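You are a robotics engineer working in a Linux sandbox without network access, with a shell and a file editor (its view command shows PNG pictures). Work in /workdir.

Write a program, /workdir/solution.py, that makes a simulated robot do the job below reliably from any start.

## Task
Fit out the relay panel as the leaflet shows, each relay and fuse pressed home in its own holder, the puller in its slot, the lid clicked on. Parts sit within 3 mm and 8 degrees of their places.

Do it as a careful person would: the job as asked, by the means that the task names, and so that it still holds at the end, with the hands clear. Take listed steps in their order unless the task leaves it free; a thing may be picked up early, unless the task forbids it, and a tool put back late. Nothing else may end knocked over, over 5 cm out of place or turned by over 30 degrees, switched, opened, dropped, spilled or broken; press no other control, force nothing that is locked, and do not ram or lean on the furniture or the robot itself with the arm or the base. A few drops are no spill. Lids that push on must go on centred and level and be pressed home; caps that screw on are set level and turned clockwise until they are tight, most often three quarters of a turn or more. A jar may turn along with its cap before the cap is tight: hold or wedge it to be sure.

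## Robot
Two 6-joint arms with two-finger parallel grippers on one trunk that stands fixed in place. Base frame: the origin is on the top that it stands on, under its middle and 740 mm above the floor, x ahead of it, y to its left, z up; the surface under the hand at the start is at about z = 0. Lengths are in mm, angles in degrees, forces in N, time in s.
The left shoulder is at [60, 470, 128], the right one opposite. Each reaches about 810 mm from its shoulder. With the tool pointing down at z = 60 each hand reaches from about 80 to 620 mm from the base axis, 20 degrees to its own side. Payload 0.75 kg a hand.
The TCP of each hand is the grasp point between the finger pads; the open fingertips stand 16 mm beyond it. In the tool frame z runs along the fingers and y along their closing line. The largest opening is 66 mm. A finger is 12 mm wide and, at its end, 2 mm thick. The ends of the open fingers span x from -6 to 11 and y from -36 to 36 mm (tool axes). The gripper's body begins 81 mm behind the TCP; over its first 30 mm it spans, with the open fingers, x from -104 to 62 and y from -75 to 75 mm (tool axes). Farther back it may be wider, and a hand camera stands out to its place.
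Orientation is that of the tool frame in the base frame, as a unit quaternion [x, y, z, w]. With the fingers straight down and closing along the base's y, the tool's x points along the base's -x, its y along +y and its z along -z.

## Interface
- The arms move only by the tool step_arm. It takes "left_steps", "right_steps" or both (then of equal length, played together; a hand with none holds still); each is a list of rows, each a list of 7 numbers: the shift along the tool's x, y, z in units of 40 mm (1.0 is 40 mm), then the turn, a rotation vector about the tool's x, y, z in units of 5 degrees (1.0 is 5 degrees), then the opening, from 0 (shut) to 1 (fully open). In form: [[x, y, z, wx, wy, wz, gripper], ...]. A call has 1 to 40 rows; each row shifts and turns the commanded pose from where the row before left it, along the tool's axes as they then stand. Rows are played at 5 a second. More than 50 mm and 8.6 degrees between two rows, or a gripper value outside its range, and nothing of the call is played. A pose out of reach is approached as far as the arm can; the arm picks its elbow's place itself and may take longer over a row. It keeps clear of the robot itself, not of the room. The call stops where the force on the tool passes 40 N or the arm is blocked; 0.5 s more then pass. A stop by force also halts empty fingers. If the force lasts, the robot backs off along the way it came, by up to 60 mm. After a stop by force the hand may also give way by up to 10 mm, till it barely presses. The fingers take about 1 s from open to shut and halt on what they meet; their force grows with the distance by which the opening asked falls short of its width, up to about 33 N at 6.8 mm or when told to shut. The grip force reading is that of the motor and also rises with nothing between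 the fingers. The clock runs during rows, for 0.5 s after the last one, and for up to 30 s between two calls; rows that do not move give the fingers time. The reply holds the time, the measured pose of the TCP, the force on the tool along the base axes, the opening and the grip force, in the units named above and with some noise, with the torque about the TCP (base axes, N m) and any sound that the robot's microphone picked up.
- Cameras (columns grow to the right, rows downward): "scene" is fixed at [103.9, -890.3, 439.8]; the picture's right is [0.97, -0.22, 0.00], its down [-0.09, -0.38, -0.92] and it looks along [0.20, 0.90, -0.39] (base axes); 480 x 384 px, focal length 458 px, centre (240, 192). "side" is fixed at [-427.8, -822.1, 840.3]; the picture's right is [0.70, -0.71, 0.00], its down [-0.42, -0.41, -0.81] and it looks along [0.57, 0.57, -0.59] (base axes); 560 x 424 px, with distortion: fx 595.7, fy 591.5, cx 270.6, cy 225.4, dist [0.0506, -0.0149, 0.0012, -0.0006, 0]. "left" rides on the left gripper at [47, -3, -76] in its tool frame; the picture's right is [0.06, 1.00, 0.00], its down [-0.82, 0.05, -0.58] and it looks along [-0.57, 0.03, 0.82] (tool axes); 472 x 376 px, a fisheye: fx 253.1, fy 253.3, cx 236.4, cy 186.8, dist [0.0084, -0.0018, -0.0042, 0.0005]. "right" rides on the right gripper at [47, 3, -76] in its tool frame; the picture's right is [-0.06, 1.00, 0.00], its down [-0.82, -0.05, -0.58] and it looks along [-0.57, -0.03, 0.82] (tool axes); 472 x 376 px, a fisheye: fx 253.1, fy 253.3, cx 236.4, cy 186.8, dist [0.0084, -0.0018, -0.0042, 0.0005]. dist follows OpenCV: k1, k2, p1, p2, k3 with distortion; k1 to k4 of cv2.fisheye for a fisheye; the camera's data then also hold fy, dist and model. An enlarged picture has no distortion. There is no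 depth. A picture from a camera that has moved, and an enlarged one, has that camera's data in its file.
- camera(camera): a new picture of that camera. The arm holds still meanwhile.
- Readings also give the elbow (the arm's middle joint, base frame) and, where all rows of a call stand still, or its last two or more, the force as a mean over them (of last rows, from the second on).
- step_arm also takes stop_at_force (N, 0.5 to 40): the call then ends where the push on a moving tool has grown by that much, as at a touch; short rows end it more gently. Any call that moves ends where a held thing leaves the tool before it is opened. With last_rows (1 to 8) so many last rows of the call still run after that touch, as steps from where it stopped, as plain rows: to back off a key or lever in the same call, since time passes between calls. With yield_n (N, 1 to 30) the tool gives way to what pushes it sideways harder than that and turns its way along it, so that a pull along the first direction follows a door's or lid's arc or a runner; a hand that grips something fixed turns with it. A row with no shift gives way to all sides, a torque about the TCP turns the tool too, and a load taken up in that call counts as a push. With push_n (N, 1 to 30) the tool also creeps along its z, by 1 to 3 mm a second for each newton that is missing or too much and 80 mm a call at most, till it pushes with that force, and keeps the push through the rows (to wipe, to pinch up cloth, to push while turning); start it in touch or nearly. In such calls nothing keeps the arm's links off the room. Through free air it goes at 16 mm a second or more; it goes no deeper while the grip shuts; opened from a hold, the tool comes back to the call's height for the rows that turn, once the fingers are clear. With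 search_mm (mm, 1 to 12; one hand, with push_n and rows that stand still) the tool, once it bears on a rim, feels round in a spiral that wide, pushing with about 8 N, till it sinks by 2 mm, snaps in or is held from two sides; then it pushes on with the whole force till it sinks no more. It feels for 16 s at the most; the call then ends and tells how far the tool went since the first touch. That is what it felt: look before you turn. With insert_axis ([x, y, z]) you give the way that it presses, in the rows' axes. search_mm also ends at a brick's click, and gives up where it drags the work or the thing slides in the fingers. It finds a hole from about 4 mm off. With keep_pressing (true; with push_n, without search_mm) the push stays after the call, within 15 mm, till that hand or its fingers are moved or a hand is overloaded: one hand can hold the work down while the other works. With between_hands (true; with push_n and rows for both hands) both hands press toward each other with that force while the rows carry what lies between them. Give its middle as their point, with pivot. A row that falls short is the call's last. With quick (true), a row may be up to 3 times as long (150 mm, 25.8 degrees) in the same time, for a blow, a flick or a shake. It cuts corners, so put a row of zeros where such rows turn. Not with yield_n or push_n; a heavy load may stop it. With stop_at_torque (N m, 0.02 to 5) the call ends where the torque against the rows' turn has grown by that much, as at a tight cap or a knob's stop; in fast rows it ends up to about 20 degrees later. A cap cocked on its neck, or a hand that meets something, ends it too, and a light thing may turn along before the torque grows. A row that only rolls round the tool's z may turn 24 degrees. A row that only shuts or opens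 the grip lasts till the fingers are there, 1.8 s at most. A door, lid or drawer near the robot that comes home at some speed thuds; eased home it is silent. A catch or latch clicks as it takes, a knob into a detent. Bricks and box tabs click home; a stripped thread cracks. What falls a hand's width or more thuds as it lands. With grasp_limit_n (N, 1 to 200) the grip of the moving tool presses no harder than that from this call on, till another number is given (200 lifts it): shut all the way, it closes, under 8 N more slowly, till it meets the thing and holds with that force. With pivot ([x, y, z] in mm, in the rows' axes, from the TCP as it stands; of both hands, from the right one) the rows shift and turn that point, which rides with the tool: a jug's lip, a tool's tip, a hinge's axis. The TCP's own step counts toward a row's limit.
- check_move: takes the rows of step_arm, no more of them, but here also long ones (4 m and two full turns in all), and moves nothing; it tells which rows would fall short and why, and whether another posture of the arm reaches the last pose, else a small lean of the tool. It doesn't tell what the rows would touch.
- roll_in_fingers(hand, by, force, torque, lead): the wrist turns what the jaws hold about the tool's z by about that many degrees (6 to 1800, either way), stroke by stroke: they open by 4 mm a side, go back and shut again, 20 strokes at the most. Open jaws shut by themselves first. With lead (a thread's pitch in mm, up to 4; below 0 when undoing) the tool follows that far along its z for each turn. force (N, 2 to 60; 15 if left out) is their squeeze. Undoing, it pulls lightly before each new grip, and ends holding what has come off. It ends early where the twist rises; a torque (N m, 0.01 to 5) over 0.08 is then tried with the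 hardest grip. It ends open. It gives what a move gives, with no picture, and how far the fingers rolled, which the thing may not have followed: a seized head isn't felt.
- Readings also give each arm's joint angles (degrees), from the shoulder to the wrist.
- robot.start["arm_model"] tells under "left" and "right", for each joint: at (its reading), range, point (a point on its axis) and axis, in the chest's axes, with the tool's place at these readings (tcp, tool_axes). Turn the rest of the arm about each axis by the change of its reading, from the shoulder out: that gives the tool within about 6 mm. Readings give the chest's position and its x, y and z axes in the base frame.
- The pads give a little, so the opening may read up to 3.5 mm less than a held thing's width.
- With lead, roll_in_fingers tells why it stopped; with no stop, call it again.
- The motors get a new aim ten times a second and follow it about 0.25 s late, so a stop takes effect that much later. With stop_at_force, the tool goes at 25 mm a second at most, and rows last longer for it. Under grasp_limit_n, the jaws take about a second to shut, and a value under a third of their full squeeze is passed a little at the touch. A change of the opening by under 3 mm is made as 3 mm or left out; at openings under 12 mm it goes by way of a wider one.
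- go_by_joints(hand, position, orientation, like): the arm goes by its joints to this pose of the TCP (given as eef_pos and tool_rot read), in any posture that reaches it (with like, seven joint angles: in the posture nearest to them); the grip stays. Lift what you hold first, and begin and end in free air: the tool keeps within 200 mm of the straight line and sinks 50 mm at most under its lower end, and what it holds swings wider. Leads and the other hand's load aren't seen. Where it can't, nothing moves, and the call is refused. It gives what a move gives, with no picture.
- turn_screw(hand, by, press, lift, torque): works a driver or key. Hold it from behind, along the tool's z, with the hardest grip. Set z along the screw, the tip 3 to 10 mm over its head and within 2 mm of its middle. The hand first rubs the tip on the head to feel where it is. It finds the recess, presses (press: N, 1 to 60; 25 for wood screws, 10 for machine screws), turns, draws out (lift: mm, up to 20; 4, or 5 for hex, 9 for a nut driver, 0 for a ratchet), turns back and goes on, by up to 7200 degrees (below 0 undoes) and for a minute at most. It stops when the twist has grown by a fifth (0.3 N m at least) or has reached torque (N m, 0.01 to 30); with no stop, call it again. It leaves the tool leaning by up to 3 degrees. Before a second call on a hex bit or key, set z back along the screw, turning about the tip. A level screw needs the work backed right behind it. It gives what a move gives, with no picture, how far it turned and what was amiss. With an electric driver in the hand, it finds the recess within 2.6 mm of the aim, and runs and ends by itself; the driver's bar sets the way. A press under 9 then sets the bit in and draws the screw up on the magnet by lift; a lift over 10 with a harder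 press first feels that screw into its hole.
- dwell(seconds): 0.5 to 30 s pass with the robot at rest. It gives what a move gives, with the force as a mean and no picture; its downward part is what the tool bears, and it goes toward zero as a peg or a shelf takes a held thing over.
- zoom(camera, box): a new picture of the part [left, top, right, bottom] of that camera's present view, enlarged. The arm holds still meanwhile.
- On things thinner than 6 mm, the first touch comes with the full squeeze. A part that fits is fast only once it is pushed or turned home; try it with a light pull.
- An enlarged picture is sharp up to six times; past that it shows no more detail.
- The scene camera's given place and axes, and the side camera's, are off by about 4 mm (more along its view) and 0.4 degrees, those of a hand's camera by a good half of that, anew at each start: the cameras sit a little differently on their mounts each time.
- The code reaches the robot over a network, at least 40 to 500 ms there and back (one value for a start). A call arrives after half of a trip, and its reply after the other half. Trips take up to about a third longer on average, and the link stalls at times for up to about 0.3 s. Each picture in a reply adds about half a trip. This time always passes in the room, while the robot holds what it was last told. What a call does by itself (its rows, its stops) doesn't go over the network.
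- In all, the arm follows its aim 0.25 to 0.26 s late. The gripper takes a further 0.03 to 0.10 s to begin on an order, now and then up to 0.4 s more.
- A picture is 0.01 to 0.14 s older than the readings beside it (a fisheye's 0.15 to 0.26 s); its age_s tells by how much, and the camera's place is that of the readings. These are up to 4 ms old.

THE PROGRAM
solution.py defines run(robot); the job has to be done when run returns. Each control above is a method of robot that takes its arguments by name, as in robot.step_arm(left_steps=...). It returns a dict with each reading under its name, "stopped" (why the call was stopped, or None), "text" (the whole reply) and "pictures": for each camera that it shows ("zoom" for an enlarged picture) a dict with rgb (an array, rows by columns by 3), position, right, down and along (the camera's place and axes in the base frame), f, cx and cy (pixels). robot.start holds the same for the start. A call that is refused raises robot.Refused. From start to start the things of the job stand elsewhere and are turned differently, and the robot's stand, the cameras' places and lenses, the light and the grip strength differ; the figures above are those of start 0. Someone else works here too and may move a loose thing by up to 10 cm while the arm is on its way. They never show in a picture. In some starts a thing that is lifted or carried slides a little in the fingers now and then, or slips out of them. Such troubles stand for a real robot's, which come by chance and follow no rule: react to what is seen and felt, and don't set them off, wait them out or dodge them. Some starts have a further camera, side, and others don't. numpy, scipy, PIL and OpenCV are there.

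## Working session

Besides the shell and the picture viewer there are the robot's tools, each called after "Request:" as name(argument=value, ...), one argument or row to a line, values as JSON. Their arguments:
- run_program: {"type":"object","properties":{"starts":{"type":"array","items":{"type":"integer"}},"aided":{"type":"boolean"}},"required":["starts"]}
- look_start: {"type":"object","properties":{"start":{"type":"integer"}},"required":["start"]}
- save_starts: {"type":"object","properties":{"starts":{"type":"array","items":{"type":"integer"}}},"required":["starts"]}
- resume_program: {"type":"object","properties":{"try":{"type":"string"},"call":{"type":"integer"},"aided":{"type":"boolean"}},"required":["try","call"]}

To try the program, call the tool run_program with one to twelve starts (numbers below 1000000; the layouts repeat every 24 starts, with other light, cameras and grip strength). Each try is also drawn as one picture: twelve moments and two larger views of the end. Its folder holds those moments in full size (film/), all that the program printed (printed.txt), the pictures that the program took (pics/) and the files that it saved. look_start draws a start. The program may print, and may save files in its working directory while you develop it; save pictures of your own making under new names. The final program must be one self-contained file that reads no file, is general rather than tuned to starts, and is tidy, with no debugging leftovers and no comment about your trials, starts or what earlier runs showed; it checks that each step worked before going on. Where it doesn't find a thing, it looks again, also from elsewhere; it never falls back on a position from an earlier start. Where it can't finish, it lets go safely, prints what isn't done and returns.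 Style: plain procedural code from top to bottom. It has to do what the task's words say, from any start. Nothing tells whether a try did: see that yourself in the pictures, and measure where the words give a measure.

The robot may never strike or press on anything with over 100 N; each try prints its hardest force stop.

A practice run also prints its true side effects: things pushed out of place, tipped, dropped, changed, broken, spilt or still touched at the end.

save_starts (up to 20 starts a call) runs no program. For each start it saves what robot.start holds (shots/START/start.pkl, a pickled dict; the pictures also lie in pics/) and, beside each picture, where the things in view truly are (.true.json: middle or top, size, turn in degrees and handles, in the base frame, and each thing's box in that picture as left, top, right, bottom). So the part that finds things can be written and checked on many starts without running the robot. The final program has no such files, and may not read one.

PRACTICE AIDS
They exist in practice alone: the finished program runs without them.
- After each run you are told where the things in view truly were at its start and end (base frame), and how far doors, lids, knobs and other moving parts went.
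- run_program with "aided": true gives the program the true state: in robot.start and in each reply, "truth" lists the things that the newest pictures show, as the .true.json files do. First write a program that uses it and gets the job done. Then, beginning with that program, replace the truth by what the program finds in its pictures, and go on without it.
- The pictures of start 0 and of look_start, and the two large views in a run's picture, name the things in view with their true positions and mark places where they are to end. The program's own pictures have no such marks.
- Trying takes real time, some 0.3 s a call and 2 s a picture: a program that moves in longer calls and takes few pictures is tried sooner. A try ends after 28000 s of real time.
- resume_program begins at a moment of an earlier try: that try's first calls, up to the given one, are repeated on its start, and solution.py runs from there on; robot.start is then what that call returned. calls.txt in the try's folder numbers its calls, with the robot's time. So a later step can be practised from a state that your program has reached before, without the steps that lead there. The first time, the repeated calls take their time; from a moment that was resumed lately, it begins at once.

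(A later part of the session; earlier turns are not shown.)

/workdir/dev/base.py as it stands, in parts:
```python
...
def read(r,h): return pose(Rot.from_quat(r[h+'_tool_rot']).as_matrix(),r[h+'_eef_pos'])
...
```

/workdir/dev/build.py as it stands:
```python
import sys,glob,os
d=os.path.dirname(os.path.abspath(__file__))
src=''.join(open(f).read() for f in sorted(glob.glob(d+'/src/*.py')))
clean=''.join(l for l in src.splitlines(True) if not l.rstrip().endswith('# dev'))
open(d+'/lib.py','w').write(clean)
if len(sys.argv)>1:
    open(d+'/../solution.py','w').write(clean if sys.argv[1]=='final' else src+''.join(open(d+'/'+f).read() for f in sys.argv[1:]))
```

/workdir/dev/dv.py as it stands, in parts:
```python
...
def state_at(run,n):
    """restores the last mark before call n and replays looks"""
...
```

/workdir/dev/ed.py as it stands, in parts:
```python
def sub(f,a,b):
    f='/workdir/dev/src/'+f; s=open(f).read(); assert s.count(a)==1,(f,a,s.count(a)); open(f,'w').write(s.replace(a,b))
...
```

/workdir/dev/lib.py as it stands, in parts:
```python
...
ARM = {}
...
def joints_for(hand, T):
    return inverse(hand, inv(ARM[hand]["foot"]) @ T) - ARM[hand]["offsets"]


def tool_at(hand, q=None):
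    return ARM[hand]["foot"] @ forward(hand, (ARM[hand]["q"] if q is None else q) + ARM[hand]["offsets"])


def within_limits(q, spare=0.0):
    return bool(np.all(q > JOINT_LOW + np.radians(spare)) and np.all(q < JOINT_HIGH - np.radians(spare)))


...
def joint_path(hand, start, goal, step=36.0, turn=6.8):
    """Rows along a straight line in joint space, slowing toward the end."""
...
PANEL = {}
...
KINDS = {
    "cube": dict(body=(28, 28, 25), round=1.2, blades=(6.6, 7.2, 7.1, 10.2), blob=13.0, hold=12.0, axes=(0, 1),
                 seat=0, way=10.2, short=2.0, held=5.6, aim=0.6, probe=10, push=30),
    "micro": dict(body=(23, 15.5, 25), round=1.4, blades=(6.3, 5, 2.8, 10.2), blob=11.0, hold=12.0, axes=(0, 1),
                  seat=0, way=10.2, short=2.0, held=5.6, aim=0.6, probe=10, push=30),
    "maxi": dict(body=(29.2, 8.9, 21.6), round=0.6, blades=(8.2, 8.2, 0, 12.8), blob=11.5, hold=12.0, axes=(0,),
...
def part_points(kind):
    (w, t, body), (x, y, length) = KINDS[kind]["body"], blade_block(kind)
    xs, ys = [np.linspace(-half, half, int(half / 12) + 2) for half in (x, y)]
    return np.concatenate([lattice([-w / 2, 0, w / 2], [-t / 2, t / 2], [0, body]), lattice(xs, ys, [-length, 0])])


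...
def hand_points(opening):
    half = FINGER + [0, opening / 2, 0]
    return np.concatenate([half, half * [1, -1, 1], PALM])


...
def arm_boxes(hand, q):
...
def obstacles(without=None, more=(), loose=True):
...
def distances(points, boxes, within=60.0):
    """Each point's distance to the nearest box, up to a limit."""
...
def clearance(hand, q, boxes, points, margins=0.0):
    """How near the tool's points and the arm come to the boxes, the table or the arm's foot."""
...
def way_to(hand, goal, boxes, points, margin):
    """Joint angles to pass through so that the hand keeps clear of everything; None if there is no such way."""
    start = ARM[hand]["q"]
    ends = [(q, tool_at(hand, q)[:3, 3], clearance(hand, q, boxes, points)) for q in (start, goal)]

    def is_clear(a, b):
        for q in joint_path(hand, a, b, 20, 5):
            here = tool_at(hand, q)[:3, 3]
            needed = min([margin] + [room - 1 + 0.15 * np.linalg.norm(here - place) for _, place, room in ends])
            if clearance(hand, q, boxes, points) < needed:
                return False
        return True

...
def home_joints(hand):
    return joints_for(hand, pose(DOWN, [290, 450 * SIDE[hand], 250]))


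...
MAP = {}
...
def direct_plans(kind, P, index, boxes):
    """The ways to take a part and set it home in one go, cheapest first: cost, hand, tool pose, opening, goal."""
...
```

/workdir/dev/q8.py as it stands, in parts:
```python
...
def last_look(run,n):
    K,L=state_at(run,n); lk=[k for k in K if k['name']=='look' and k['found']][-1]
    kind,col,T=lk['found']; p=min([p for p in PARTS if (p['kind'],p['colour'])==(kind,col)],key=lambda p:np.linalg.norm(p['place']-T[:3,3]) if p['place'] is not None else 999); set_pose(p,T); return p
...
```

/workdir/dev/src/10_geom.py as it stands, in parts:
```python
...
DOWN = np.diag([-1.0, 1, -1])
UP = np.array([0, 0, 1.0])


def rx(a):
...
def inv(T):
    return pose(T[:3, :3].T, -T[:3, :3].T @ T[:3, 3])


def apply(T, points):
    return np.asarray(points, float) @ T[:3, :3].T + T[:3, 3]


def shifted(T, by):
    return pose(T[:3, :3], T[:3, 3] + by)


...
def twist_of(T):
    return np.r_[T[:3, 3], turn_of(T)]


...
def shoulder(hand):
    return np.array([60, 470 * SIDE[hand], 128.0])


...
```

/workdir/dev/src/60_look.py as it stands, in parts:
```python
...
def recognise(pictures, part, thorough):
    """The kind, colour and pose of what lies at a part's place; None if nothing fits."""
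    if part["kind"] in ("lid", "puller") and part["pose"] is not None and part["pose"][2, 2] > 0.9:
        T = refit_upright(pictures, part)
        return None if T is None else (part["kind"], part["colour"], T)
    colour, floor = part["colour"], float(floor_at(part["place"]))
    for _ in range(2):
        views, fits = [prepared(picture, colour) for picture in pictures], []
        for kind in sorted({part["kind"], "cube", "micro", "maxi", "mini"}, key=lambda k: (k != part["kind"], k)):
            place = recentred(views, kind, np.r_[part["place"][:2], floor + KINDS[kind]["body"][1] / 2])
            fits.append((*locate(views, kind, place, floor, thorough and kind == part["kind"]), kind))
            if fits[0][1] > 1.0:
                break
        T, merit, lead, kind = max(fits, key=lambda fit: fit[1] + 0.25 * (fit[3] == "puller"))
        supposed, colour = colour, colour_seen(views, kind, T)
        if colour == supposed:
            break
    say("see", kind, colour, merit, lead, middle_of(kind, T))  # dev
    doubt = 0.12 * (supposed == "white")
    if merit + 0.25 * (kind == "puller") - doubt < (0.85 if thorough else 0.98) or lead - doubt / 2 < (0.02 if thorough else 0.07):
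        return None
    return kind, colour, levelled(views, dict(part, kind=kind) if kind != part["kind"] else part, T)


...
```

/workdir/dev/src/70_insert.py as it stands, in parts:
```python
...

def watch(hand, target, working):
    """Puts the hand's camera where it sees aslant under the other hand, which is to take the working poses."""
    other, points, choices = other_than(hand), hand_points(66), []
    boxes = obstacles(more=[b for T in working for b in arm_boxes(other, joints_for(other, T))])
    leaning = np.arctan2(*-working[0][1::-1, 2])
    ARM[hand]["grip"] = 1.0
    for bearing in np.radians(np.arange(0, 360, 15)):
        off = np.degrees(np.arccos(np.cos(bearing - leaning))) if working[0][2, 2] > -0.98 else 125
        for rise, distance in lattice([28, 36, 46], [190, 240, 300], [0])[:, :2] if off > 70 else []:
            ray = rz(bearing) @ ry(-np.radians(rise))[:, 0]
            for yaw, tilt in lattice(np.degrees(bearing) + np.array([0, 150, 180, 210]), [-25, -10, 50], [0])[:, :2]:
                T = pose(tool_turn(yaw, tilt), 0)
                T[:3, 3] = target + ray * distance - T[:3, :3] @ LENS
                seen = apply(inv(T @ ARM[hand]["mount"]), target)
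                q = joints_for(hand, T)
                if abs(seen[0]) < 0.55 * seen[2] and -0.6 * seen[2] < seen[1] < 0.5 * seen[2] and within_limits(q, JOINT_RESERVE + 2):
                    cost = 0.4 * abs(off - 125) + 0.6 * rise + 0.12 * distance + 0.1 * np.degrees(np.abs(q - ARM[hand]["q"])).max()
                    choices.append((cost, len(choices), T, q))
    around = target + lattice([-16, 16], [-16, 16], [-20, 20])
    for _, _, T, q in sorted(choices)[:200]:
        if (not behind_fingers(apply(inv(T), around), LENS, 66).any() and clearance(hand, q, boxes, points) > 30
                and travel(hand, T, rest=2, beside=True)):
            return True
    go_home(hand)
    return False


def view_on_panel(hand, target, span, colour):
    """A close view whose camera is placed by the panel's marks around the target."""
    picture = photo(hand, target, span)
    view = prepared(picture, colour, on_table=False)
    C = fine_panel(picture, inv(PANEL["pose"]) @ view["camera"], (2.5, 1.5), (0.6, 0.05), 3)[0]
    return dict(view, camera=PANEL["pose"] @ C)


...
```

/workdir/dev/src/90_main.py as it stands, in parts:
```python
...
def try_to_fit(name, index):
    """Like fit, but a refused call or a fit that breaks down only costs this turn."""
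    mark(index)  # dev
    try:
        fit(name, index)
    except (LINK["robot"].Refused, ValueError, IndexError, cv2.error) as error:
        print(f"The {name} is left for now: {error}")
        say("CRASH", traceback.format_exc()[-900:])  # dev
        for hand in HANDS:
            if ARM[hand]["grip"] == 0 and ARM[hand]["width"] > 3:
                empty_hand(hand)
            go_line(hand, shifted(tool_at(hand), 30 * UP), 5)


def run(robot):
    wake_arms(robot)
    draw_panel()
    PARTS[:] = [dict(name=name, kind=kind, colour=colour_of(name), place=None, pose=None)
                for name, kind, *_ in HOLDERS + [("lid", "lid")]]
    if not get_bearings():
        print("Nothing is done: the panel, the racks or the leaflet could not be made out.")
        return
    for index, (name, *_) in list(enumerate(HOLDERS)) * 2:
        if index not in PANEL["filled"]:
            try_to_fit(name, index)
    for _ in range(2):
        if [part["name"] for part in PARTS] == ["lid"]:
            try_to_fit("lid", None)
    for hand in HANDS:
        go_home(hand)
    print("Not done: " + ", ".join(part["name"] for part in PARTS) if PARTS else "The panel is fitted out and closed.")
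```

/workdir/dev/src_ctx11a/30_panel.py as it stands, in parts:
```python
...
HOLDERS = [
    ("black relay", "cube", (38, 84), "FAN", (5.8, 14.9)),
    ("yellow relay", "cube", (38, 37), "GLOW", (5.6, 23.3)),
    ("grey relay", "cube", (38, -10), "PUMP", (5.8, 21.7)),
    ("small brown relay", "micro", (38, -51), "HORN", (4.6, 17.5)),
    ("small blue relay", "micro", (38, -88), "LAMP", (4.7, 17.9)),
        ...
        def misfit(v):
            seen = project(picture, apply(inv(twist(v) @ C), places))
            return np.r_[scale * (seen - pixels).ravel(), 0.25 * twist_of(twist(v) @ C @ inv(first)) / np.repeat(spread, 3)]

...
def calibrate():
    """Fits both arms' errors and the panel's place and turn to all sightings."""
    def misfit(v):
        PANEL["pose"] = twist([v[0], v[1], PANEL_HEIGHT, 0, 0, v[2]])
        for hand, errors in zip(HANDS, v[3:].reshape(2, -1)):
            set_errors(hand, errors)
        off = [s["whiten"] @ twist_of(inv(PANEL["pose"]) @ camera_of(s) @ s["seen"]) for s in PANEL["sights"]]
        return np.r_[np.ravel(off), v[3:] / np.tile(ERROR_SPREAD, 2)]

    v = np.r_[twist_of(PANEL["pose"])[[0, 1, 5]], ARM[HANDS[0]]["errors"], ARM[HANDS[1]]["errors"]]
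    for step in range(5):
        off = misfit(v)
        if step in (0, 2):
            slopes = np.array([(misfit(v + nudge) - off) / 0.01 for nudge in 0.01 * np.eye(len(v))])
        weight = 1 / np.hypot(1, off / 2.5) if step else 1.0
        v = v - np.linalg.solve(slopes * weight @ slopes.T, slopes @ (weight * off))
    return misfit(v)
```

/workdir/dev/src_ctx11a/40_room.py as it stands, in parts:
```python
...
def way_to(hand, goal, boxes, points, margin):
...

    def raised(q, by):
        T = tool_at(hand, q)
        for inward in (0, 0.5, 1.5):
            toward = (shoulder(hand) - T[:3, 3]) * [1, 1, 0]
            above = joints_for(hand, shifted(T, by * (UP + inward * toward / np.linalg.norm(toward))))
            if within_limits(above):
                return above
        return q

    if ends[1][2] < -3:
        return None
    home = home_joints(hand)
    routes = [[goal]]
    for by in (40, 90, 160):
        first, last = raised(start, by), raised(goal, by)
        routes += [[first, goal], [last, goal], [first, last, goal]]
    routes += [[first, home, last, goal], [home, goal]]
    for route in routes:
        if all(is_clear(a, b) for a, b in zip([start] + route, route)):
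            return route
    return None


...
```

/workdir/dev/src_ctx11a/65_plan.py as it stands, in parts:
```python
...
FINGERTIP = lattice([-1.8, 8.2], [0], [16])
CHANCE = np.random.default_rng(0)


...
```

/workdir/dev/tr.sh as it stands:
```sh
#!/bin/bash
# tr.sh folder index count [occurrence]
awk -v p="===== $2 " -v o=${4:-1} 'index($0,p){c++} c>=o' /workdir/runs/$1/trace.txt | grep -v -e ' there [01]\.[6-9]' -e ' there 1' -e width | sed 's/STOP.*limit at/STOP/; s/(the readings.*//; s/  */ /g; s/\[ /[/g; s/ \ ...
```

```bash
cd /workdir/dev; python3 build.py devlog.py; cat > q23.py <<'E'
from q8 import *
run='040_start59'
K,L=state_at(run,1729)
for e in L:
    if 1726<=e['n']<=1736: r=e['r']; print(e['n'],e['name'],[ (k,len(v)) for k,v in e['kw'].items() if 'steps' in k],r.get('left_eef_pos'),r.get('left_grip_width'),r.get('stopped'))
p=last_look(run,1728); print(p['name'],twist_of(p['pose']),twist_of(PANEL['pose']),twist_of(MAP['leaflet']))
pl=direct_plans('lid',p['pose'],None,obstacles(p)); print([(round(x[0],2),x[1],round(np.degrees(np.arccos(-x[2][2,2])))) for x in pl])
c,h,T,o,goal=pl[0]; p['in_hand']=inv(T)@p['pose']; above=shifted(goal@inv(p['in_hand']),UP*18)
pts=np.concatenate([hand_points(11.4),apply(p['in_hand'],part_points('lid'))]); B=obstacles(p,arm_boxes('right',ARM['right']['q']))
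print('start',np.degrees(ARM[h]['q']),clearance(h,ARM[h]['q'],B,pts))
for by in (26,17,8):
    g=joints_for(h,shifted(above,by*UP)); print(by,np.degrees(g),within_limits(g),clearance(h,g,B,pts),way_to(h,g,B,pts,22.) is not None)
g=joints_for(h,shifted(above,26*UP))
for q in joint_path(h,ARM[h]['q'],g,20,5):
    P=apply(tool_at(h,q),pts); d=distances(P,B); print(tool_at(h,q)[:3,3].round(),round(clearance(h,q,B,pts)),P[d.argmin()].round())
E
python3 q23.py
```

```text
1726 step_arm [('left_steps', 1)] [478.6, 193.6, 59.5] 21.6 None
1727 step_arm [('left_steps', 1)] [478.9, 193.4, 58.3] 11.4 None
1728 step_arm [('left_steps', 5)] [478.8, 192.7, 83.6] 11.4 None
1729 step_arm [('left_steps', 2)] [480.0, 193.3, 91.7] 11.4 None
1730 step_arm [('left_steps', 4)] [479.5, 193.3, 65.7] 11.4 None
1731 step_arm [('left_steps', 1)] [479.5, 193.3, 63.1] 11.4 None
1732 step_arm [('left_steps', 1)] [479.7, 193.1, 61.0] 11.4 None
1733 step_arm [('left_steps', 1)] [479.7, 193.1, 60.9] 11.4 None
1734 step_arm [('left_steps', 1)] [479.7, 193.1, 60.8] 11.4 None
1735 step_arm [('left_steps', 1)] [478.6, 193.5, 59.5] 11.4 None
1736 step_arm [('left_steps', 1)] [478.5, 193.6, 59.2] 21.4 None
lid [476.81 194.15  35.87  -0.    -0.   136.25] [292.1  -31.31  34.     0.     0.    -0.3 ] [ 466.  -182.     0.     0.     0.     4.5]
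[(np.float64(0.48), 'left', 15), (np.float64(0.8), 'left', 27), (np.float64(0.86), 'left', 15), (np.float64(0.87), 'left', 0), (np.float64(0.95), 'left', 27), (np.float64(1.11), 'left', 15), (np.float64(1.72), 'left', 38), (np.float64(1.85), 'left', 38), (np.float64(1.87), 'left', 0), (np.float64(1.9), 'left', 0), (np.float64(1.94), 'left', 15), (np.float64(2.9), 'left', 0)]
start [ 33.23  22.66  87.78   0.87  55.   -14.73] 22.18003595917589
26 [ 63.22  31.81  62.95   4.79  71.82 -30.87] True 13.000000000000057 False
17 [ 63.23  32.01  64.33   4.85  70.25 -31.09] True 3.9999999999999645 False
8 [ 63.23  32.27  65.62   4.93  68.71 -31.3 ] True -5.000000000000021 False
[470. 176.  87.] 7 [500.  44.  61.]
[463. 159.  90.] -10 [485.  26.  65.]
[454. 142.  93.] -14 [488.  22.  68.]
[445. 126.  96.] -19 [492.  18.  35.]
[436. 110. 100.] -26 [496.  11.  38.]
[426.  95. 103.] -33 [501.   4.  41.]
[415.  80. 106.] -37 [506.  -5.  44.]
[403.  66. 109.] -40 [511. -15.  47.]
[391.  52. 112.] -22 [494. -34.  51.]
[378.  38. 115.] -5 [334. -48.  54.]
[365.  25. 118.] -2 [322. -81.  57.]
[351.  13. 121.] 1 [325. -87.  60.]
[337.   1. 124.] 4 [ 332. -117.   63.]
[323. -10. 127.] 7 [ 334. -126.   66.]
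[308. -21. 130.] 10 [ 334. -113.   69.]
[296. -29. 132.] 12 [ 320. -121.   71.]
[292. -31. 133.] 13 [ 337. -124.   72.]
```

```bash
cd /workdir/dev; ./tr.sh 040_start43 12 22 | cut -c1-170; echo; ./tr.sh 040_start45 8 26 | cut -c1-170;  echo; ./tr.sh 040_start81 6 24 | cut -c1-170; echo; ./tr.sh 040_start51 14 22 | cut -c1-220; echo; ./tr.sh 040_start38 9 14 | cut -c1-170
```

```text
1244 ===== 12 small yellow fuse
1248 see mini yellow 1.18 0.28 [430.9 202.4 3.1]
1248 move left 4.16 0.27 0 [342. 480. 2.5]
1258 take left True [-0.8 1.3 -0.] 29.10
1270 see mini yellow 1.18 0.24 [342.6 479.4 2.3]
1270 direct left 1.53 52
1282 take left True [0.3 -1. 1.2] 29.10
1287 LOST small yellow fuse
1287 SURVEY
1325 see mini yellow 1.13 0.20 [340.9 479.1 2.8]
1325 direct left 1.54 52
1339 take left True [-0.4 -0.2 1.] 29.10
1346 inspect True 1.09 [-0.1 -0.2 0.4 -1.8 0.1 -0.1] [0.3 -0.5 -0.1]
1356 hover 9 [-0. 0.5 8.3] [0.3 -0.9 0.1]
1364 work [0.4, -0.4, -0.8, 4.8] [0.0, -0.5, 0.6, 4.2] [-0.8, -0.3, 1.4, 7.7] [-0.7, -0.5, 2.7, 9.9] [-0.7, 0.1, 3.7, 11.0] [-0.1, 1.2, 4.8, 16.3]
1368 inspect True 0.97 [-0.1 0.1 0.5 -0. 0. -0.] [0.3 -0.3 -0.2]
1368 stands [-0.1 1.2 2.3 0.6 -0.2 0.1]
1382 SOUND heard: snap
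1382 press left 0 [1.6 -0.3] [0.4 -0.2 -0.3] [1.8 -4.6 16.5] ['snap']
1383 ===== 13 small red fuse
1387 see mini red 1.31 0.30 [190.8 329.3 3.]
1389 move left 3.58 0.26 0 [474. 480. 2.5]

729 ===== 8 large green fuse
734 see maxi green 1.41 0.30 [124. -138.2 5.8]
734 move right 10.91 0.88 15 [266. -175.1 21.4]
745 take right True [0.4 -0.4 0.7] 39.20
766 see maxi green 1.41 0.37 [265.6 -174.6 22.6]
766 move right 10.27 0.76 1 [264. -293.5 21.4]
776 take right True [-0.3 0.2 0.3] 39.20
794 see maxi green 1.42 0.40 [263.6 -294.1 22.7]
794 move right 9.58 0.69 0 [266. -276. 21.4]
802 take right True [-0.7 -0.4 0.5] 39.20
819 see maxi green 1.32 0.41 [265.8 -275.9 22.6]
819 move right 9.85 0.69 0 [390. -168. 4.5]
828 take right True [-0.4 -0.2 0.5] 39.20
841 see maxi green 1.41 0.34 [388.9 -167.6 4.4]
841 direct left 4.27 57
863 take left True [-0.3 0.9 1.5] 39.20
870 inspect True 0.94 [-0.3 0.5 0.3 -0.6 0.1 0.4] [-0.5 -0.3 -0.4]
875 hover 4 [-0.5 -0.3 11.5] [-0.3 0.2 0.]
888 work [0.4, -0.1, 3.8, 4.5] [0.3, -0.1, 4.3, 3.9] [0.3, -0.1, 4.4, 5.7] [-0.5, 0.0, 7.2, 10.0] [-0.4, 0.0, 8.4, 10.7] [-0.4, 0.1, 8.9, 14.0] [-0.5,
905 SOUND heard: snap
905 press left 0 [0.7 -0.6] [-0.2 -0.2 -0.6] [1.7 -3.7 17.3] ['snap']
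906 ===== 9 small orange fuse
910 see mini orange 1.33 0.32 [342.7 371.4 2.5]
910 move left 3.83 0.62 15 [366. 468. 2.5]
920 take left True [-0. 0. -0.1] 29.10
935 see mini orange 1.24 0.31 [364.4 467.6 2.9]

554 ===== 6 large orange fuse
559 see maxi orange 1.16 0.20 [171.8 -58. 4.7]
559 move left 6.57 1.75 15 [390. 420. 4.5]
574 take left True [0.1 -0.2 0.6] 39.20
588 see maxi orange 1.36 0.38 [389.4 420.2 4.5]
588 direct left 1.70 57
599 take left True [-0. 0.1 0.5] 39.20
613 see maxi orange 1.34 0.29 [450.3 467.6 3.5]
613 direct left 1.64 57
623 take left True [0. 0.7 0.7] 39.20
635 see maxi orange 1.38 0.33 [399.3 476.4 3.8]
635 move left 3.77 0.44 15 [402. 480. 4.5]
646 take left True [0.8 -0.2 0.6] 39.20
659 see maxi orange 1.35 0.33 [401.1 480.3 3.4]
659 direct left 1.83 57
669 take left True [-1.3 -0.1 0.7] 39.20
676 inspect True 0.95 [-0.2 -0.5 0. -0.1 -0.2 0.] [0. 0.1 -0.2]
683 hover 6 [0.3 -0.2 13.7] [0.5 -0. -0.3]
697 work [-0.1, -0.2, 3.8, 4.5] [-0.5, 0.0, 4.4, 7.1] [0.2, -0.3, 7.0, 6.3] [0.7, -0.2, 8.4, 12.0] [0.9, -0.2, 9.1, 15.2] [0.7, -0.2, 10.6, 17.8]
716 SOUND heard: snap
716 press left 0 [1.4 -0.4] [0.1 -0.2 -0.4] [3.1 -5.2 17.7] ['snap']
717 ===== 7 large red fuse
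722 see maxi red 1.24 0.29 [227.4 -77.7 10.4]
722 move right 8.03 2.02 45 [102. -12. 4.5]

1346 ===== 14 small green fuse
1350 see mini green 1.28 0.22 [446.4 47.4 2.7]
1350 move left 3.31 0.45 15 [414. 204. 2.5]
1360 take left True [-0.1 -0.2 0.5] 29.10
1375 see mini green 1.29 0.28 [415.3 203. 3.1]
1375 direct left 1.19 52
1385 take left True [-0.2 -0.9 0.8] 29.10
1392 inspect True 0.80 [-0.2 1.1 -1. -25.4 -0. -0.] [0.1 -0.2 0.2]
1397 hover 3 [0. -0.4 9.2] [0.4 -0.3 -0.2]
1416 work [0.1, -0.8, 0.7, 4.1] [0.4, -0.8, 1.5, 5.7] [0.1, -0.8, 2.0, 9.7] [0.1, -0.6, 2.3, 14.3] [0.3, -0.5, 2.3, 17.6] [0.4, -0.5, 2.4, 21.8] [0.4,
1420 inspect True 0.72 [-0.2 -2. 5.6 29.4 -0. 0.2] [-0. -0.2 -0.1]
1420 stands [-0.2 -1.2 6. 30.3 -0.5 0.2]
1423 inspect True 0.82 [0.1 -0.9 0.8 -5.2 -0. -0.1] [0.5 -0.1 -0.3]
1436 see mini green 1.27 0.20 [413. 454.7 2.1]
1436 direct left 1.28 52
1444 take left True [-0.1 -0.3 0.9] 29.10
1451 inspect True 0.81 [-0.1 -0.3 0.7 0.9 -0. 0.1] [0.2 -0.1 -0.1]
1455 hover 3 [-0.3 0.3 10.] [-0.1 0. -0.]
1463 work [0.2, 0.1, -0.7, 5.2] [0.5, 0.6, 0.8, 5.6] [0.6, 0.5, 1.6, 8.2] [0.2, 0.6, 2.9, 12.4] [0.2, 0.6, 3.2, 12.7] [0.2, 1.4, 4.4, 16.7]
1467 inspect True 0.82 [0.1 -0.1 -0. -0. -0. -0.] [0.3 -0.2 -0.2]
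1467 stands [0.1 1. 2.1 0.3 -0.2 0.3]
1484 SOUND heard: snap

801 ===== 9 small orange fuse
806 see mini orange 1.31 0.27 [380.8 299.4 3.1]
806 direct left 1.72 46
822 take left True [-0.2 0. 1.6] 29.10
829 inspect True 0.80 [0. 8. 0.7 13.5 0. 0.] [0.3 -0.5 -0.]
844 see mini orange 1.21 0.26 [448.3 475.6 3.3]
844 move left 2.90 0.06 0 [438. 468. 2.5]
852 take left True [0.1 0.1 0.9] 29.10
864 see mini orange 1.22 0.25 [437.2 467.9 3.]
864 direct left 1.37 52
876 take left True [0.3 -0.5 1.5] 29.10
883 inspect True 0.88 [0. 0.1 -0.5 -2.2 0.1 -0.2] [-0. -0.7 0.1]
898 hover 14 [0.9 -0.1 9.1] [0.2 -0.3 0.2]
910 work [0.6, -0.9, -0.3, 4.3] [-0.2, -0.8, 0.8, 5.5] [-0.7, 0.2, 1.8, 9.1] [-0.2, 0.4, 3.3, 12.8] [-0.4, 1.4, 4.1, 13.8]
```

```bash
cd /workdir/dev; cat > q24.py <<'E'
from q8 import *
for run,n,idx in (('040_start81',602,6),('040_start81',626,6)):
    K,L=state_at(run,n)
    for e in L:
        if n-3<=e['n']<=n+3: r=e['r']; print(e['n'],e['name'],[ (k,len(v)) for k,v in e['kw'].items() if 'steps' in k],r.get('left_eef_pos'),r.get('left_grip_width'),r.get('stopped'))
    p=last_look(run,n); kind=p['kind']
    pl=direct_plans(kind,p['pose'],idx,obstacles(p)); print([(round(float(x[0]),2),x[1],round(np.degrees(np.arccos(-x[2][2,2])))) for x in pl])
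    c,h,T,o,goal=pl[0]; p['in_hand']=inv(T)@p['pose']; above=shifted(goal@inv(p['in_hand']),UP*(KINDS[kind]['way']+12))
    pts=np.concatenate([hand_points(29),apply(p['in_hand'],part_points(kind))]); B=obstacles(p,arm_boxes('right',ARM['right']['q']))
    for by in (26,17,8):
        g=joints_for(h,shifted(above,by*UP)); print(by,np.degrees(g),within_limits(g),clearance(h,g,B,pts),way_to(h,g,B,pts,22.) is not None)
E
python3 q24.py; sed -n '/===== 6/,/===== 7/p' ../runs/040_start81/trace.txt | head -14 | cut -c1-150
```

```text
599 step_arm [('left_steps', 1)] [389.5, 431.4, 20.4] 39.0 None
600 step_arm [('left_steps', 1)] [390.1, 431.5, 20.4] 28.1 None
601 step_arm [('left_steps', 5)] [387.7, 430.0, 44.1] 28.1 None
602 step_arm [('left_steps', 17)] [445.5, 479.7, 51.7] 28.1 None
603 step_arm [('left_steps', 4)] [443.6, 476.7, 26.0] 28.1 None
604 step_arm [('left_steps', 1)] [443.3, 477.3, 22.3] 28.1 None
605 step_arm [('left_steps', 1)] [444.8, 477.6, 21.2] 28.1 None
[(1.7, 'left', 57), (1.88, 'left', 57), (2.23, 'left', 52)]
26 [ 45.49  33.71  69.89  24.12 101.03  43.6 ] True 25.17478897627567 True
17 [45.49 34.19 70.81 24.03 99.73 43.03] True 20.483407919582234 True
8 [45.49 34.72 71.68 23.95 98.46 42.48] True 16.550000000000082 True
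623 step_arm [('left_steps', 1)] [444.7, 478.2, 20.2] 39.1 None
624 step_arm [('left_steps', 1)] [445.1, 478.2, 20.2] 28.1 None
625 step_arm [('left_steps', 5)] [442.7, 476.3, 43.8] 28.1 None
626 step_arm [('left_steps', 6)] [394.3, 484.5, 53.8] 28.1 None
627 step_arm [('left_steps', 4)] [396.1, 487.0, 27.5] 28.1 None
628 step_arm [('left_steps', 1)] [395.9, 486.9, 23.4] 28.1 None
629 step_arm [('left_steps', 1)] [396.4, 486.4, 22.3] 28.1 None
[(1.64, 'left', 57), (1.82, 'left', 57), (2.17, 'left', 52)]
26 [ 45.49  33.71  69.89  24.12 101.03  43.6 ] True 25.174788976275483 True
17 [45.49 34.19 70.82 24.03 99.73 43.03] True 20.483407919582117 True
8 [45.49 34.72 71.68 23.95 98.46 42.48] True 16.549999999999947 True
554/966 ===== 6 large orange fuse
559/978 see maxi orange 1.16 0.20 [171.8 -58.    4.7]
559/978 move left 6.57 1.75 15 [390.  420.    4.5]
562/995 there 1.35 [-0.3 -0.1 -0.1]
574/1008 take left True [ 0.1 -0.2  0.6] 39.20
575/1010 width 28.10 29.20
588/1036 see maxi orange 1.36 0.38 [389.4 420.2   4.5]
588/1036 direct left 1.70 57
590/1044 there 1.08 [ 0.4  0.2 -0.5]
599/1054 take left True [-0.   0.1  0.5] 39.20
600/1056 width 28.10 29.20
613/1082 see maxi orange 1.34 0.29 [450.3 467.6   3.5]
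613/1082 direct left 1.64 57
615/1087 there 1.06 [ 0.1 -0.1 -0.2]
```

```bash
cd /workdir/dev; sed -i "s/('040_start81',602,6),('040_start81',626,6)/('040_start81',601,6),('040_start81',625,6)/; s/if n-3<=e\['n'\]<=n+3/if e['n']==n/" q24.py; cat >> q24.py <<'E'
    s=ARM[h]['q']; print('start',np.degrees(s),clearance(h,s,B,pts),twist_of(tool_at(h)))
    for by in (40,90,160):
        for inward in (0,.5,1.5):
            T=tool_at(h); tw=(shoulder(h)-T[:3,3])*[1,1,0]; a=joints_for(h,shifted(T,by*(UP+inward*tw/np.linalg.norm(tw)))); print(by,inward,np.degrees(a).round(),within_limits(a),round(clearance(h,a,B,pts)))
    g=joints_for(h,shifted(above,26*UP))
    print([(round(clearance(h,q,B,pts)),tuple(apply(tool_at(h,q),pts)[distances(apply(tool_at(h,q),pts),B).argmin()].round().astype(int).tolist())) for q in joint_path(h,s,g,20,5)][::2])
E
python3 q24.py
```

```text
601 step_arm [('left_steps', 5)] [387.7, 430.0, 44.1] 28.1 None
[(1.7, 'left', 57), (1.88, 'left', 57), (2.23, 'left', 52)]
26 [ 45.49  33.71  69.89  24.12 101.03  43.6 ] True 25.17478897627567 False
17 [45.49 34.19 70.81 24.03 99.73 43.03] True 20.483407919582234 False
8 [45.49 34.72 71.68 23.95 98.46 42.48] True 16.550000000000082 False
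start [ -21.91   20.91  121.3    55.29   76.08 -144.64] 16.265582170584594 [387.52 429.07  39.56  91.4   93.69 -49.86]
40 0 [ -22.   15.  120.   54.   80. -139.] True 36
40 0.5 [ -24.   12.  124.   53.   80. -141.] True 44
40 1.5 [ -27.    8.  132.   51.   81. -144.] True 47
90 0 [ -22.    9.  117.   53.   86. -131.] True 60
90 0.5 [ -26.    2.  126.   51.   87. -135.] True 60
90 1.5 [ -37.  -10.  140.   44.   92. -143.] True 46
160 0 [ -22.    2.  111.   53.   94. -121.] True 60
160 0.5 [ -30.  -10.  125.   49.   98. -127.] True 60
160 1.5 [ -61.  -31.  142.   30.  120. -148.] True 14
[(7, (402, 386, 30)), (-6, (405, 366, 30)), (-8, (405, 358, 28)), (-7, (404, 338, 29)), (-3, (402, 330, 33)), (4, (402, 318, 40)), (1, (522, 274, 164)), (-21, (520, 250, 121)), (-34, (536, 228, 127)), (-31, (531, 206, 120)), (-24, (523, 186, 116)), (-14, (512, 168, 117)), (-1, (326, 152, 58)), (12, (310, 135, 65)), (23, (294, 120, 71))]
625 step_arm [('left_steps', 5)] [442.7, 476.3, 43.8] 28.1 None
[(1.64, 'left', 57), (1.82, 'left', 57), (2.17, 'left', 52)]
26 [ 45.49  33.71  69.89  24.12 101.03  43.6 ] True 25.174788976275483 False
17 [45.49 34.19 70.82 24.03 99.73 43.03] True 20.483407919582117 False
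8 [45.49 34.72 71.68 23.95 98.46 42.48] True 16.549999999999947 False
start [ -26.33   15.79  130.78   81.62   56.14 -140.96] 19.3723262738162 [442.18 474.49  39.38  53.21 113.71 -28.92]
40 0 [ -26.    9.  130.   76.   58. -132.] True 38
40 0.5 [ -28.    6.  133.   76.   58. -133.] True 45
40 1.5 [ -32.    1.  141.   75.   60. -137.] True 60
90 0 [ -26.    2.  127.   70.   61. -120.] True 60
90 0.5 [ -30.   -5.  135.   69.   63. -123.] True 60
90 1.5 [ -43.  -19.  149.   62.   72. -127.] True 56
160 0 [ -26.   -6.  120.   64.   67. -105.] True 60
160 0.5 [ -34.  -19.  133.   61.   73. -109.] True 60
160 1.5 [ -75.  -42.  148.   47.  109. -125.] True 22
[(2, (458, 422, 34)), (-3, (469, 421, 33)), (2, (467, 384, 38)), (6, (460, 349, 42)), (10, (454, 306, 46)), (12, (440, 277, 48)), (5, (523, 278, 179)), (-20, (532, 253, 151)), (-32, (532, 234, 123)), (-37, (540, 214, 127)), (-27, (527, 189, 122)), (-13, (512, 169, 120)), (2, (325, 139, 61)), (15, (307, 116, 68)), (24, (293, 119, 71))]
```

```bash
cd /workdir/dev; python3 - <<'E'
from ed import *
sub('40_room.py','''    routes += [[first, home, last, goal], [home, goal]]
''','''    routes += [[first, home, last, goal], [home, goal]]
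    detours = first + (last - first) * CHANCE.integers(2, size=(40, 6)) + CHANCE.normal(0, 0.2, (40, 6))
    routes += [[first, detour, last, goal] for detour in detours if within_limits(detour, 5)]
''')
sub('65_plan.py','CHANCE = np.random.default_rng(0)\n','')
sub('10_geom.py','UP = np.array([0, 0, 1.0])\n','UP = np.array([0, 0, 1.0])\nCHANCE = np.random.default_rng(0)\n')
sub('60_look.py','''    doubt = 0.12 * (supposed == "white")
    if merit + 0.25 * (kind == "puller") - doubt < (0.85 if thorough else 0.98) or lead - doubt / 2 < (0.02 if thorough else 0.07):
        return None
''','''    doubt = 0.12 * (supposed == "white")
    merit, lead = merit + 0.25 * (kind == "puller") - doubt, lead - doubt / 2
    if not (merit > 0.98 and lead > 0.07 or thorough and (merit > 1.0 or merit > 0.85 and lead > 0.02)):
        return None
''')
E
python3 build.py devlog.py; cat > q25.py <<'E'
from q8 import *
for run,n,idx in (('040_start81',601,6),('040_start81',625,6),('040_start59',1728,None)):
    K,L=state_at(run,n); p=last_look(run,n); kind=p['kind']
    c,h,T,o,goal=direct_plans(kind,p['pose'],idx,obstacles(p))[0]; p['in_hand']=inv(T)@p['pose']; above=shifted(goal@inv(p['in_hand']),UP*(KINDS[kind]['way']+12))
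    pts=np.concatenate([hand_points(ARM[h]['width']),apply(p['in_hand'],part_points(kind))]); B=obstacles(p,arm_boxes('right',ARM['right']['q']))
    g=joints_for(h,shifted(above,26*UP)); t=time.time(); R=[way_to(h,g,B,pts,22.) for _ in range(10)]
    print(run,[r and len(r) for r in R],round(time.time()-t,1),[twist_of(tool_at(h,r[1]))[:3].round().tolist() for r in R[:4] if r],[round(np.degrees(np.arccos(-tool_at(h,r[1])[2,2]))) for r in R if r])
E
python3 q25.py; grep -h " see " ../runs/03[6-9]*/trace.txt ../runs/040*/trace.txt | awk '$5>0.9 && $6<0.075 {print $3,$4,$5,$6,$7,$8,$9,$10}' | sort | head -70
```

```text
040_start81 [None, None, None, None, None, None, None, None, None, None] 0.8 [] []
040_start81 [None, None, None, None, None, None, None, None, None, None] 0.6 [] []
040_start59 [None, None, None, None, None, None, None, None, None, None] 1.9 [] []
cube black 1.08 0.00 [241.8 -74. 27.3] 
cube black 1.08 0.02 [241.7 -74.1 27.3] 
cube black 1.11 0.00 [241.3 -74.2 27.8] 
cube black 1.12 0.02 [241.6 -74. 27.4] 
cube black 1.12 0.02 [241.6 -74.4 27.8] 
cube black 1.21 0.06 [353.2 455.5 11.6] 
cube grey 1.17 0.07 [ 359.6 -116.5 13.6]
cube yellow 1.03 0.03 [ 436.7 -384.8 13.
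cube yellow 1.05 0.06 [ 355.9 -409.6 13.1]
cube yellow 1.14 0.07 [ 356.3 -409.8 12.3]
mini white 0.99 0.05 [164.9 483. -2.8] 
mini white 1.01 0.06 [ 90.4 132.2 5.
```

```bash
cd /workdir/dev; cat > q26.py <<'E'
from q8 import *
for run,n,idx in (('040_start81',601,6),('040_start59',1728,None)):
    K,L=state_at(run,n); p=last_look(run,n); kind=p['kind']
    c,h,T,o,goal=direct_plans(kind,p['pose'],idx,obstacles(p))[0]; p['in_hand']=inv(T)@p['pose']; above=shifted(goal@inv(p['in_hand']),UP*(KINDS[kind]['way']+12))
    pts=np.concatenate([hand_points(ARM[h]['width']),apply(p['in_hand'],part_points(kind))]); B=obstacles(p,arm_boxes('right',ARM['right']['q']))
    g=joints_for(h,shifted(above,26*UP)); s=ARM[h]['q']
    leg=lambda a,b:[round(clearance(h,q,B,pts)) for q in joint_path(h,a,b,20,5)]
    for by in (40,90,160):
        f=joints_for(h,shifted(tool_at(h,s),by*UP)); l=joints_for(h,shifted(tool_at(h,g),by*UP))
        print(by,within_limits(f),within_limits(l),leg(s,f),leg(l,g),min(leg(f,l)),min(leg(f,home_joints(h))),min(leg(home_joints(h),l)))
    P=apply(tool_at(h,l),pts); print(P[distances(P,B).argmin()], twist_of(MAP['leaflet']))
E
python3 q26.py
```

```text
40 True True [17, 25, 32, 36] [47, 36, 29, 25] -19 42 54
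90 True True [18, 32, 49, 60, 60, 60] [60, 60, 56, 40, 29, 25] -1 60 60
160 True False [17, 31, 47, 60, 60, 60, 60, 60, 60, 60] [60, 60, 60, 60, 60, 59, 54, 40, 29, 25] 22 60 60
[295.21 119.19 251.14] [456.  56.   0.   0.   0.   1.]
40 True True [24, 24, 25, 25] [40, 26, 18, 13] -35 42 26
90 True True [24, 23, 23, 24, 24, 25] [60, 60, 49, 31, 18, 13] -24 43 37Traceback (most recent call last):
  File "/workdir/dev/q26.py", line 10, in <module>
    print(by,within_limits(f),within_limits(l),leg(s,f),leg(l,g),min(leg(f,l)),min(leg(f,home_joints(h))),min(leg(home_joints(h),l)))
                                                        ~~~^^^^^
  File "/workdir/dev/q26.py", line 7, in <lambda>
    leg=lambda a,b:[round(clearance(h,q,B,pts)) for q in joint_path(h,a,b,20,5)]
                                                         ~~~~~~~~~~^^^^^^^^^^^^
  File "/workdir/dev/lib.py", line 317, in joint_path
    marks = np.linspace(0, rows[-1], int(rows[-1] + 0.4) + 2)[1:]
                                     ~~~^^^^^^^^^^^^^^^^
ValueError: cannot convert float NaN to integer
```

```bash
cd /workdir/dev; python3 - <<'E'
from ed import *
sub('40_room.py','''    def raised(q, by):''','''    def raised(q, by, otherwise):''')
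sub('40_room.py','''                return above
        return q
''','''                return above
        return otherwise
''')
sub('40_room.py','''    home = home_joints(hand)
    routes = [[goal]]
    for by in (40, 90, 160):
        first, last = raised(start, by), raised(goal, by)
        routes += [[first, goal], [last, goal], [first, last, goal]]
    routes += [[first, home, last, goal], [home, goal]]
    detours = first + (last - first) * CHANCE.integers(2, size=(40, 6)) + CHANCE.normal(0, 0.2, (40, 6))
    routes += [[first, detour, last, goal] for detour in detours if within_limits(detour, 5)]
    for route in routes:
''','''    home, first, last = home_joints(hand), start, goal
    routes, detours = [[goal]], []
    for by in (40, 90, 160):
        first, last = raised(start, by, first), raised(goal, by, last)
        routes += [[first, goal], [last, goal], [first, last, goal]]
        stops = first + (last - first) * CHANCE.integers(2, size=(12, 6)) + CHANCE.normal(0, 0.2, (12, 6))
        detours = [[first, stop, last, goal] for stop in [home, *stops] if within_limits(stop, 5)] + detours
    for route in routes + [[home, goal]] + detours:
''')
E
python3 build.py devlog.py; python3 q25.py
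```

```text
040_start81 [4, 4, 4, 4, 4, 4, 4, 4, 4, 4] 0.7 [[290.0, 450.0, 250.0], [290.0, 450.0, 250.0], [290.0, 450.0, 250.0], [290.0, 450.0, 250.0]] [0, 0, 0, 0, 0, 0, 0, 0, 0, 0]
040_start81 [None, None, None, None, None, None, None, None, None, None] 0.6 [] []
040_start59 [4, 4, 4, 4, 4, 4, 4, 4, 4, 4] 1.6 [[290.0, 450.0, 250.0], [290.0, 450.0, 250.0], [290.0, 450.0, 250.0], [290.0, 450.0, 250.0]] [0, 0, 0, 0, 0, 0, 0, 0, 0, 0]
```

```bash
cd /workdir/dev; sed -i "s/(('040_start81',601,6),('040_start59',1728,None))/(('040_start81',625,6),)/" q26.py; python3 q26.py
```

```text
40 True True [20, 27, 33, 38] [47, 36, 29, 25] -29 44 54
90 True True [21, 33, 50, 60, 60, 60] [60, 60, 56, 40, 29, 25] -12 60 60
160 True False [20, 32, 48, 60, 60, 60, 60, 60, 60, 60] [60, 60, 60, 60, 60, 59, 54, 40, 29, 25] 17 60 60
[295.21 119.19 251.14] [456.  56.   0.   0.   0.   1.]
```

```bash
cd /workdir/dev; python3 - <<'E'
from ed import *
sub('40_room.py','def is_clear(a, b):','def is_clear(a, b, widening):')
sub('40_room.py','room - 1 + 0.15 * np.linalg.norm(here - place)','room - 1 + widening * np.linalg.norm(here - place)')
sub('40_room.py','''    for route in routes + [[home, goal]] + detours:
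        if all(is_clear(a, b) for a, b in zip([start] + route, route)):
            return route
    return None
''','''    for widening in (0.15, 0.04):
        for route in routes + [[home, goal]] + detours:
            if all(is_clear(a, b, widening) for a, b in zip([start] + route, route)):
                return route
    return None
''')
sub('40_room.py','''    """Joint angles to pass through so that the hand keeps clear of everything; None if there is no such way."""''','''    """Joint angles to pass through so that the hand keeps clear of everything; None if there is no such way.
    The margin narrows toward the two ends, down to the room that there is."""''')
E
python3 build.py devlog.py; python3 q25.py; (time python3 fk.py 5) 2>&1 | tail -6; sed -n '/^def way_to/,/^def other_than/p' lib.py
```

```text
040_start81 [4, 4, 4, 4, 4, 4, 4, 4, 4, 4] 0.7 [[290.0, 450.0, 250.0], [290.0, 450.0, 250.0], [290.0, 450.0, 250.0], [290.0, 450.0, 250.0]] [0, 0, 0, 0, 0, 0, 0, 0, 0, 0]
040_start81 [3, 3, 3, 3, 3, 3, 3, 3, 3, 3] 1.3 [[258.0, 172.0, 266.0], [258.0, 172.0, 266.0], [258.0, 172.0, 266.0], [258.0, 172.0, 266.0]] [33, 33, 33, 33, 33, 33, 33, 33, 33, 33]
040_start59 [4, 4, 4, 4, 4, 4, 4, 4, 4, 4] 1.5 [[290.0, 450.0, 250.0], [290.0, 450.0, 250.0], [290.0, 450.0, 250.0], [290.0, 450.0, 250.0]] [0, 0, 0, 0, 0, 0, 0, 0, 0, 0]
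The panel is fitted out and closed.
calls 1370 clock 1869 real 84 cpu 84

real	1m24.949s
user	1m24.100s
sys	0m0.611s
def way_to(hand, goal, boxes, points, margin):
    """Joint angles to pass through so that the hand keeps clear of everything; None if there is no such way.
    The margin narrows toward the two ends, down to the room that there is."""
    start = ARM[hand]["q"]
    ends = [(q, tool_at(hand, q)[:3, 3], clearance(hand, q, boxes, points)) for q in (start, goal)]

    def is_clear(a, b, widening):
        for q in joint_path(hand, a, b, 20, 5):
            here = tool_at(hand, q)[:3, 3]
            needed = min([margin] + [room - 1 + widening * np.linalg.norm(here - place) for _, place, room in ends])
            if clearance(hand, q, boxes, points) < needed:
                return False
        return True

    def raised(q, by, otherwise):
        T = tool_at(hand, q)
        for inward in (0, 0.5, 1.5):
            toward = (shoulder(hand) - T[:3, 3]) * [1, 1, 0]
            above = joints_for(hand, shifted(T, by * (UP + inward * toward / np.linalg.norm(toward))))
            if within_limits(above):
                return above
        return otherwise

    if ends[1][2] < -3:
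        return None
    home, first, last = home_joints(hand), start, goal
    routes, detours = [[goal]], []
    for by in (40, 90, 160):
        first, last = raised(start, by, first), raised(goal, by, last)
        routes += [[first, goal], [last, goal], [first, last, goal]]
        stops = first + (last - first) * CHANCE.integers(2, size=(12, 6)) + CHANCE.normal(0, 0.2, (12, 6))
        detours = [[first, stop, last, goal] for stop in [home, *stops] if within_limits(stop, 5)] + detours
    for widening in (0.15, 0.04):
        for route in routes + [[home, goal]] + detours:
            if all(is_clear(a, b, widening) for a, b in zip([start] + route, route)):
                return route
    return None


def other_than(hand):
```

```bash
cd /workdir/dev; python3 - <<'E'
from ed import *
import re,glob
sub('90_main.py','''    for index, (name, *_) in list(enumerate(HOLDERS)) * 2:
        if index not in PANEL["filled"]:
            try_to_fit(name, index)
''','''    # Each holder has two turns in the leaflet's order; one that is still empty has a last one before the lid.
    order = list(range(len(HOLDERS)))
    for index in sorted(2 * order) + order:
        if index not in PANEL["filled"]:
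            try_to_fit(HOLDERS[index][0], index)
''')
sub('90_main.py','"""Like fit, but a refused call or a fit that breaks down only costs this turn."""','"""One turn for a holder or the lid. If it breaks off, the hands are emptied and lifted."""')
s=open('src/70_insert.py').read(); i=s.index('def watch('); j=s.index('def view_on_panel'); open('src/70_insert.py','w').write(s[:i]+s[i:j].replace('bearing','heading')+s[j:])
sub('30_panel.py','(misfit(v + nudge) - off) / 0.01 for nudge in','(misfit(v + change) - off) / 0.01 for change in')
for f in sorted(glob.glob('src/*.py')):
    s=open(f).read().strip('\n')+'\n'; open(f,'w').write(s if f.endswith('10_geom.py') else '\n\n'+s)
E
python3 build.py final; cd ..; grep -n "# " solution.py | cut -c1-150; grep -nE "say\(|keep\(|TRACE|mark\(|traceback|open\(|pickle|# dev" solution.py; python3 - <<'E'
import ast,builtins
src=open('/workdir/solution.py').read(); t=ast.parse(src)
defs={n.name for n in t.body if isinstance(n,ast.FunctionDef)}|{x.id for n in t.body if isinstance(n,ast.Assign) for tg in n.targets for x in ast.walk(tg) if isinstance(x,ast.Name)}
used={n.id for n in ast.walk(t) if isinstance(n,ast.Name) and isinstance(n.ctx,ast.Load)}
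print('unused',defs-used)
stored={n.id for n in ast.walk(t) if isinstance(n,ast.Name) and isinstance(n.ctx,ast.Store)}|{a.arg for n in ast.walk(t) if isinstance(n,ast.arguments) for a in n.args+n.kwonlyargs+[x for x in (n.vararg,n.kwarg) if x]}|{n.name for n in ast.walk(t) if isinstance(n,(ast.FunctionDef,ast.ExceptHandler))}
print('undefined',used-stored-set(dir(builtins))-{'cv2','np','ndimage','least_squares','Rotation'})
for f in [n for n in t.body if isinstance(n,ast.FunctionDef)]:
    st={n.id for n in ast.walk(f) if isinstance(n,ast.Name) and isinstance(n.ctx,ast.Store)}|{a.arg for a in f.args.args}
    ld={n.id for n in ast.walk(f) if isinstance(n,ast.Name) and isinstance(n.ctx,ast.Load)}
    if st-ld-{'_'}: print(f.name,'unused locals',st-ld-{'_'})
    if st&{n.name for n in t.body if isinstance(n,ast.FunctionDef)}: print(f.name,'shadows',st&{n.name for n in t.body if isinstance(n,ast.FunctionDef)})
E
```

```text
13:# ---------------------------------------------------------------- geometry
166:# ---------------------------------------------------------------- arms
167:# Poses are true ones. The errors of each arm's joints, camera mount and foot are learned from the
168:# panel, and each joint trails its command by a sag and a friction band that are fed forward.
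399:# ---------------------------------------------------------------- the panel
400:# Panel frame: origin in the middle of its top, x away from the robot, y to the left.
406:# name, kind, place on the panel, the label printed by it and that label's height and width
558:# ---------------------------------------------------------------- the parts
559:# Part frame: origin under the middle of the body, z from the blades to the head, x along the blades' width.
560:# The lid's body is its handle, and its shell hangs where the others have blades.
561:#   blades  their width, how far their middles stand from the axis in x and in y, and their length
562:#   blob    the radius of the part's patch on the map
563:#   hold    the height at which the pads take it; axes: those of its axes that may lie between them
564:#   seat    the height of its origin over the panel's top when it is home
565:#   way     how far it sinks from the first touch; short: how much of that is left to the fingertips
566:#   held    how much of the way may be left when it is let go
567:#   aim     how well it is centred before it is lowered
568:#   probe   the force that may bear on it before it is known to have entered; push: the force after that
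624:# ---------------------------------------------------------------- keeping clear
625:# Everything on the table is a box: a pose and half sizes.
842:# ---------------------------------------------------------------- the map of the table
843:# Every wide picture is laid on the table's plane in units of the table's own colour. Their median
844:# shows each thing's footprint, free of glare, shadows and what stands in the way.
1073:# ---------------------------------------------------------------- fitting a part's edges to pictures
1324:# ---------------------------------------------------------------- looking
1326:# yaw, tilt, distance and sideways aim of the views from which an arm learns its errors
1329:# points of the table, on a hand's own side, that the map's pictures are aimed at
1526:# ---------------------------------------------------------------- choosing grips and places
1527:# A part lies on its side, so it is taken with the tool leaning far over its head. Then it hangs
1528:# blades down from a tool that leans the other way. If it doesn't lie right for that, it is moved first.
1719:# ---------------------------------------------------------------- taking and leaving
1900:# ---------------------------------------------------------------- setting a part into its holder
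2066:# ---------------------------------------------------------------- the job
2145:    # Each holder has two turns in the leaflet's order; one that is still empty has a last one before the lid.
unused {'run'}
undefined set()
fine_panel shadows {'fit'}
match_rectangle shadows {'allowed'}
spot_lid shadows {'allowed'}
fit_part shadows {'move'}
```

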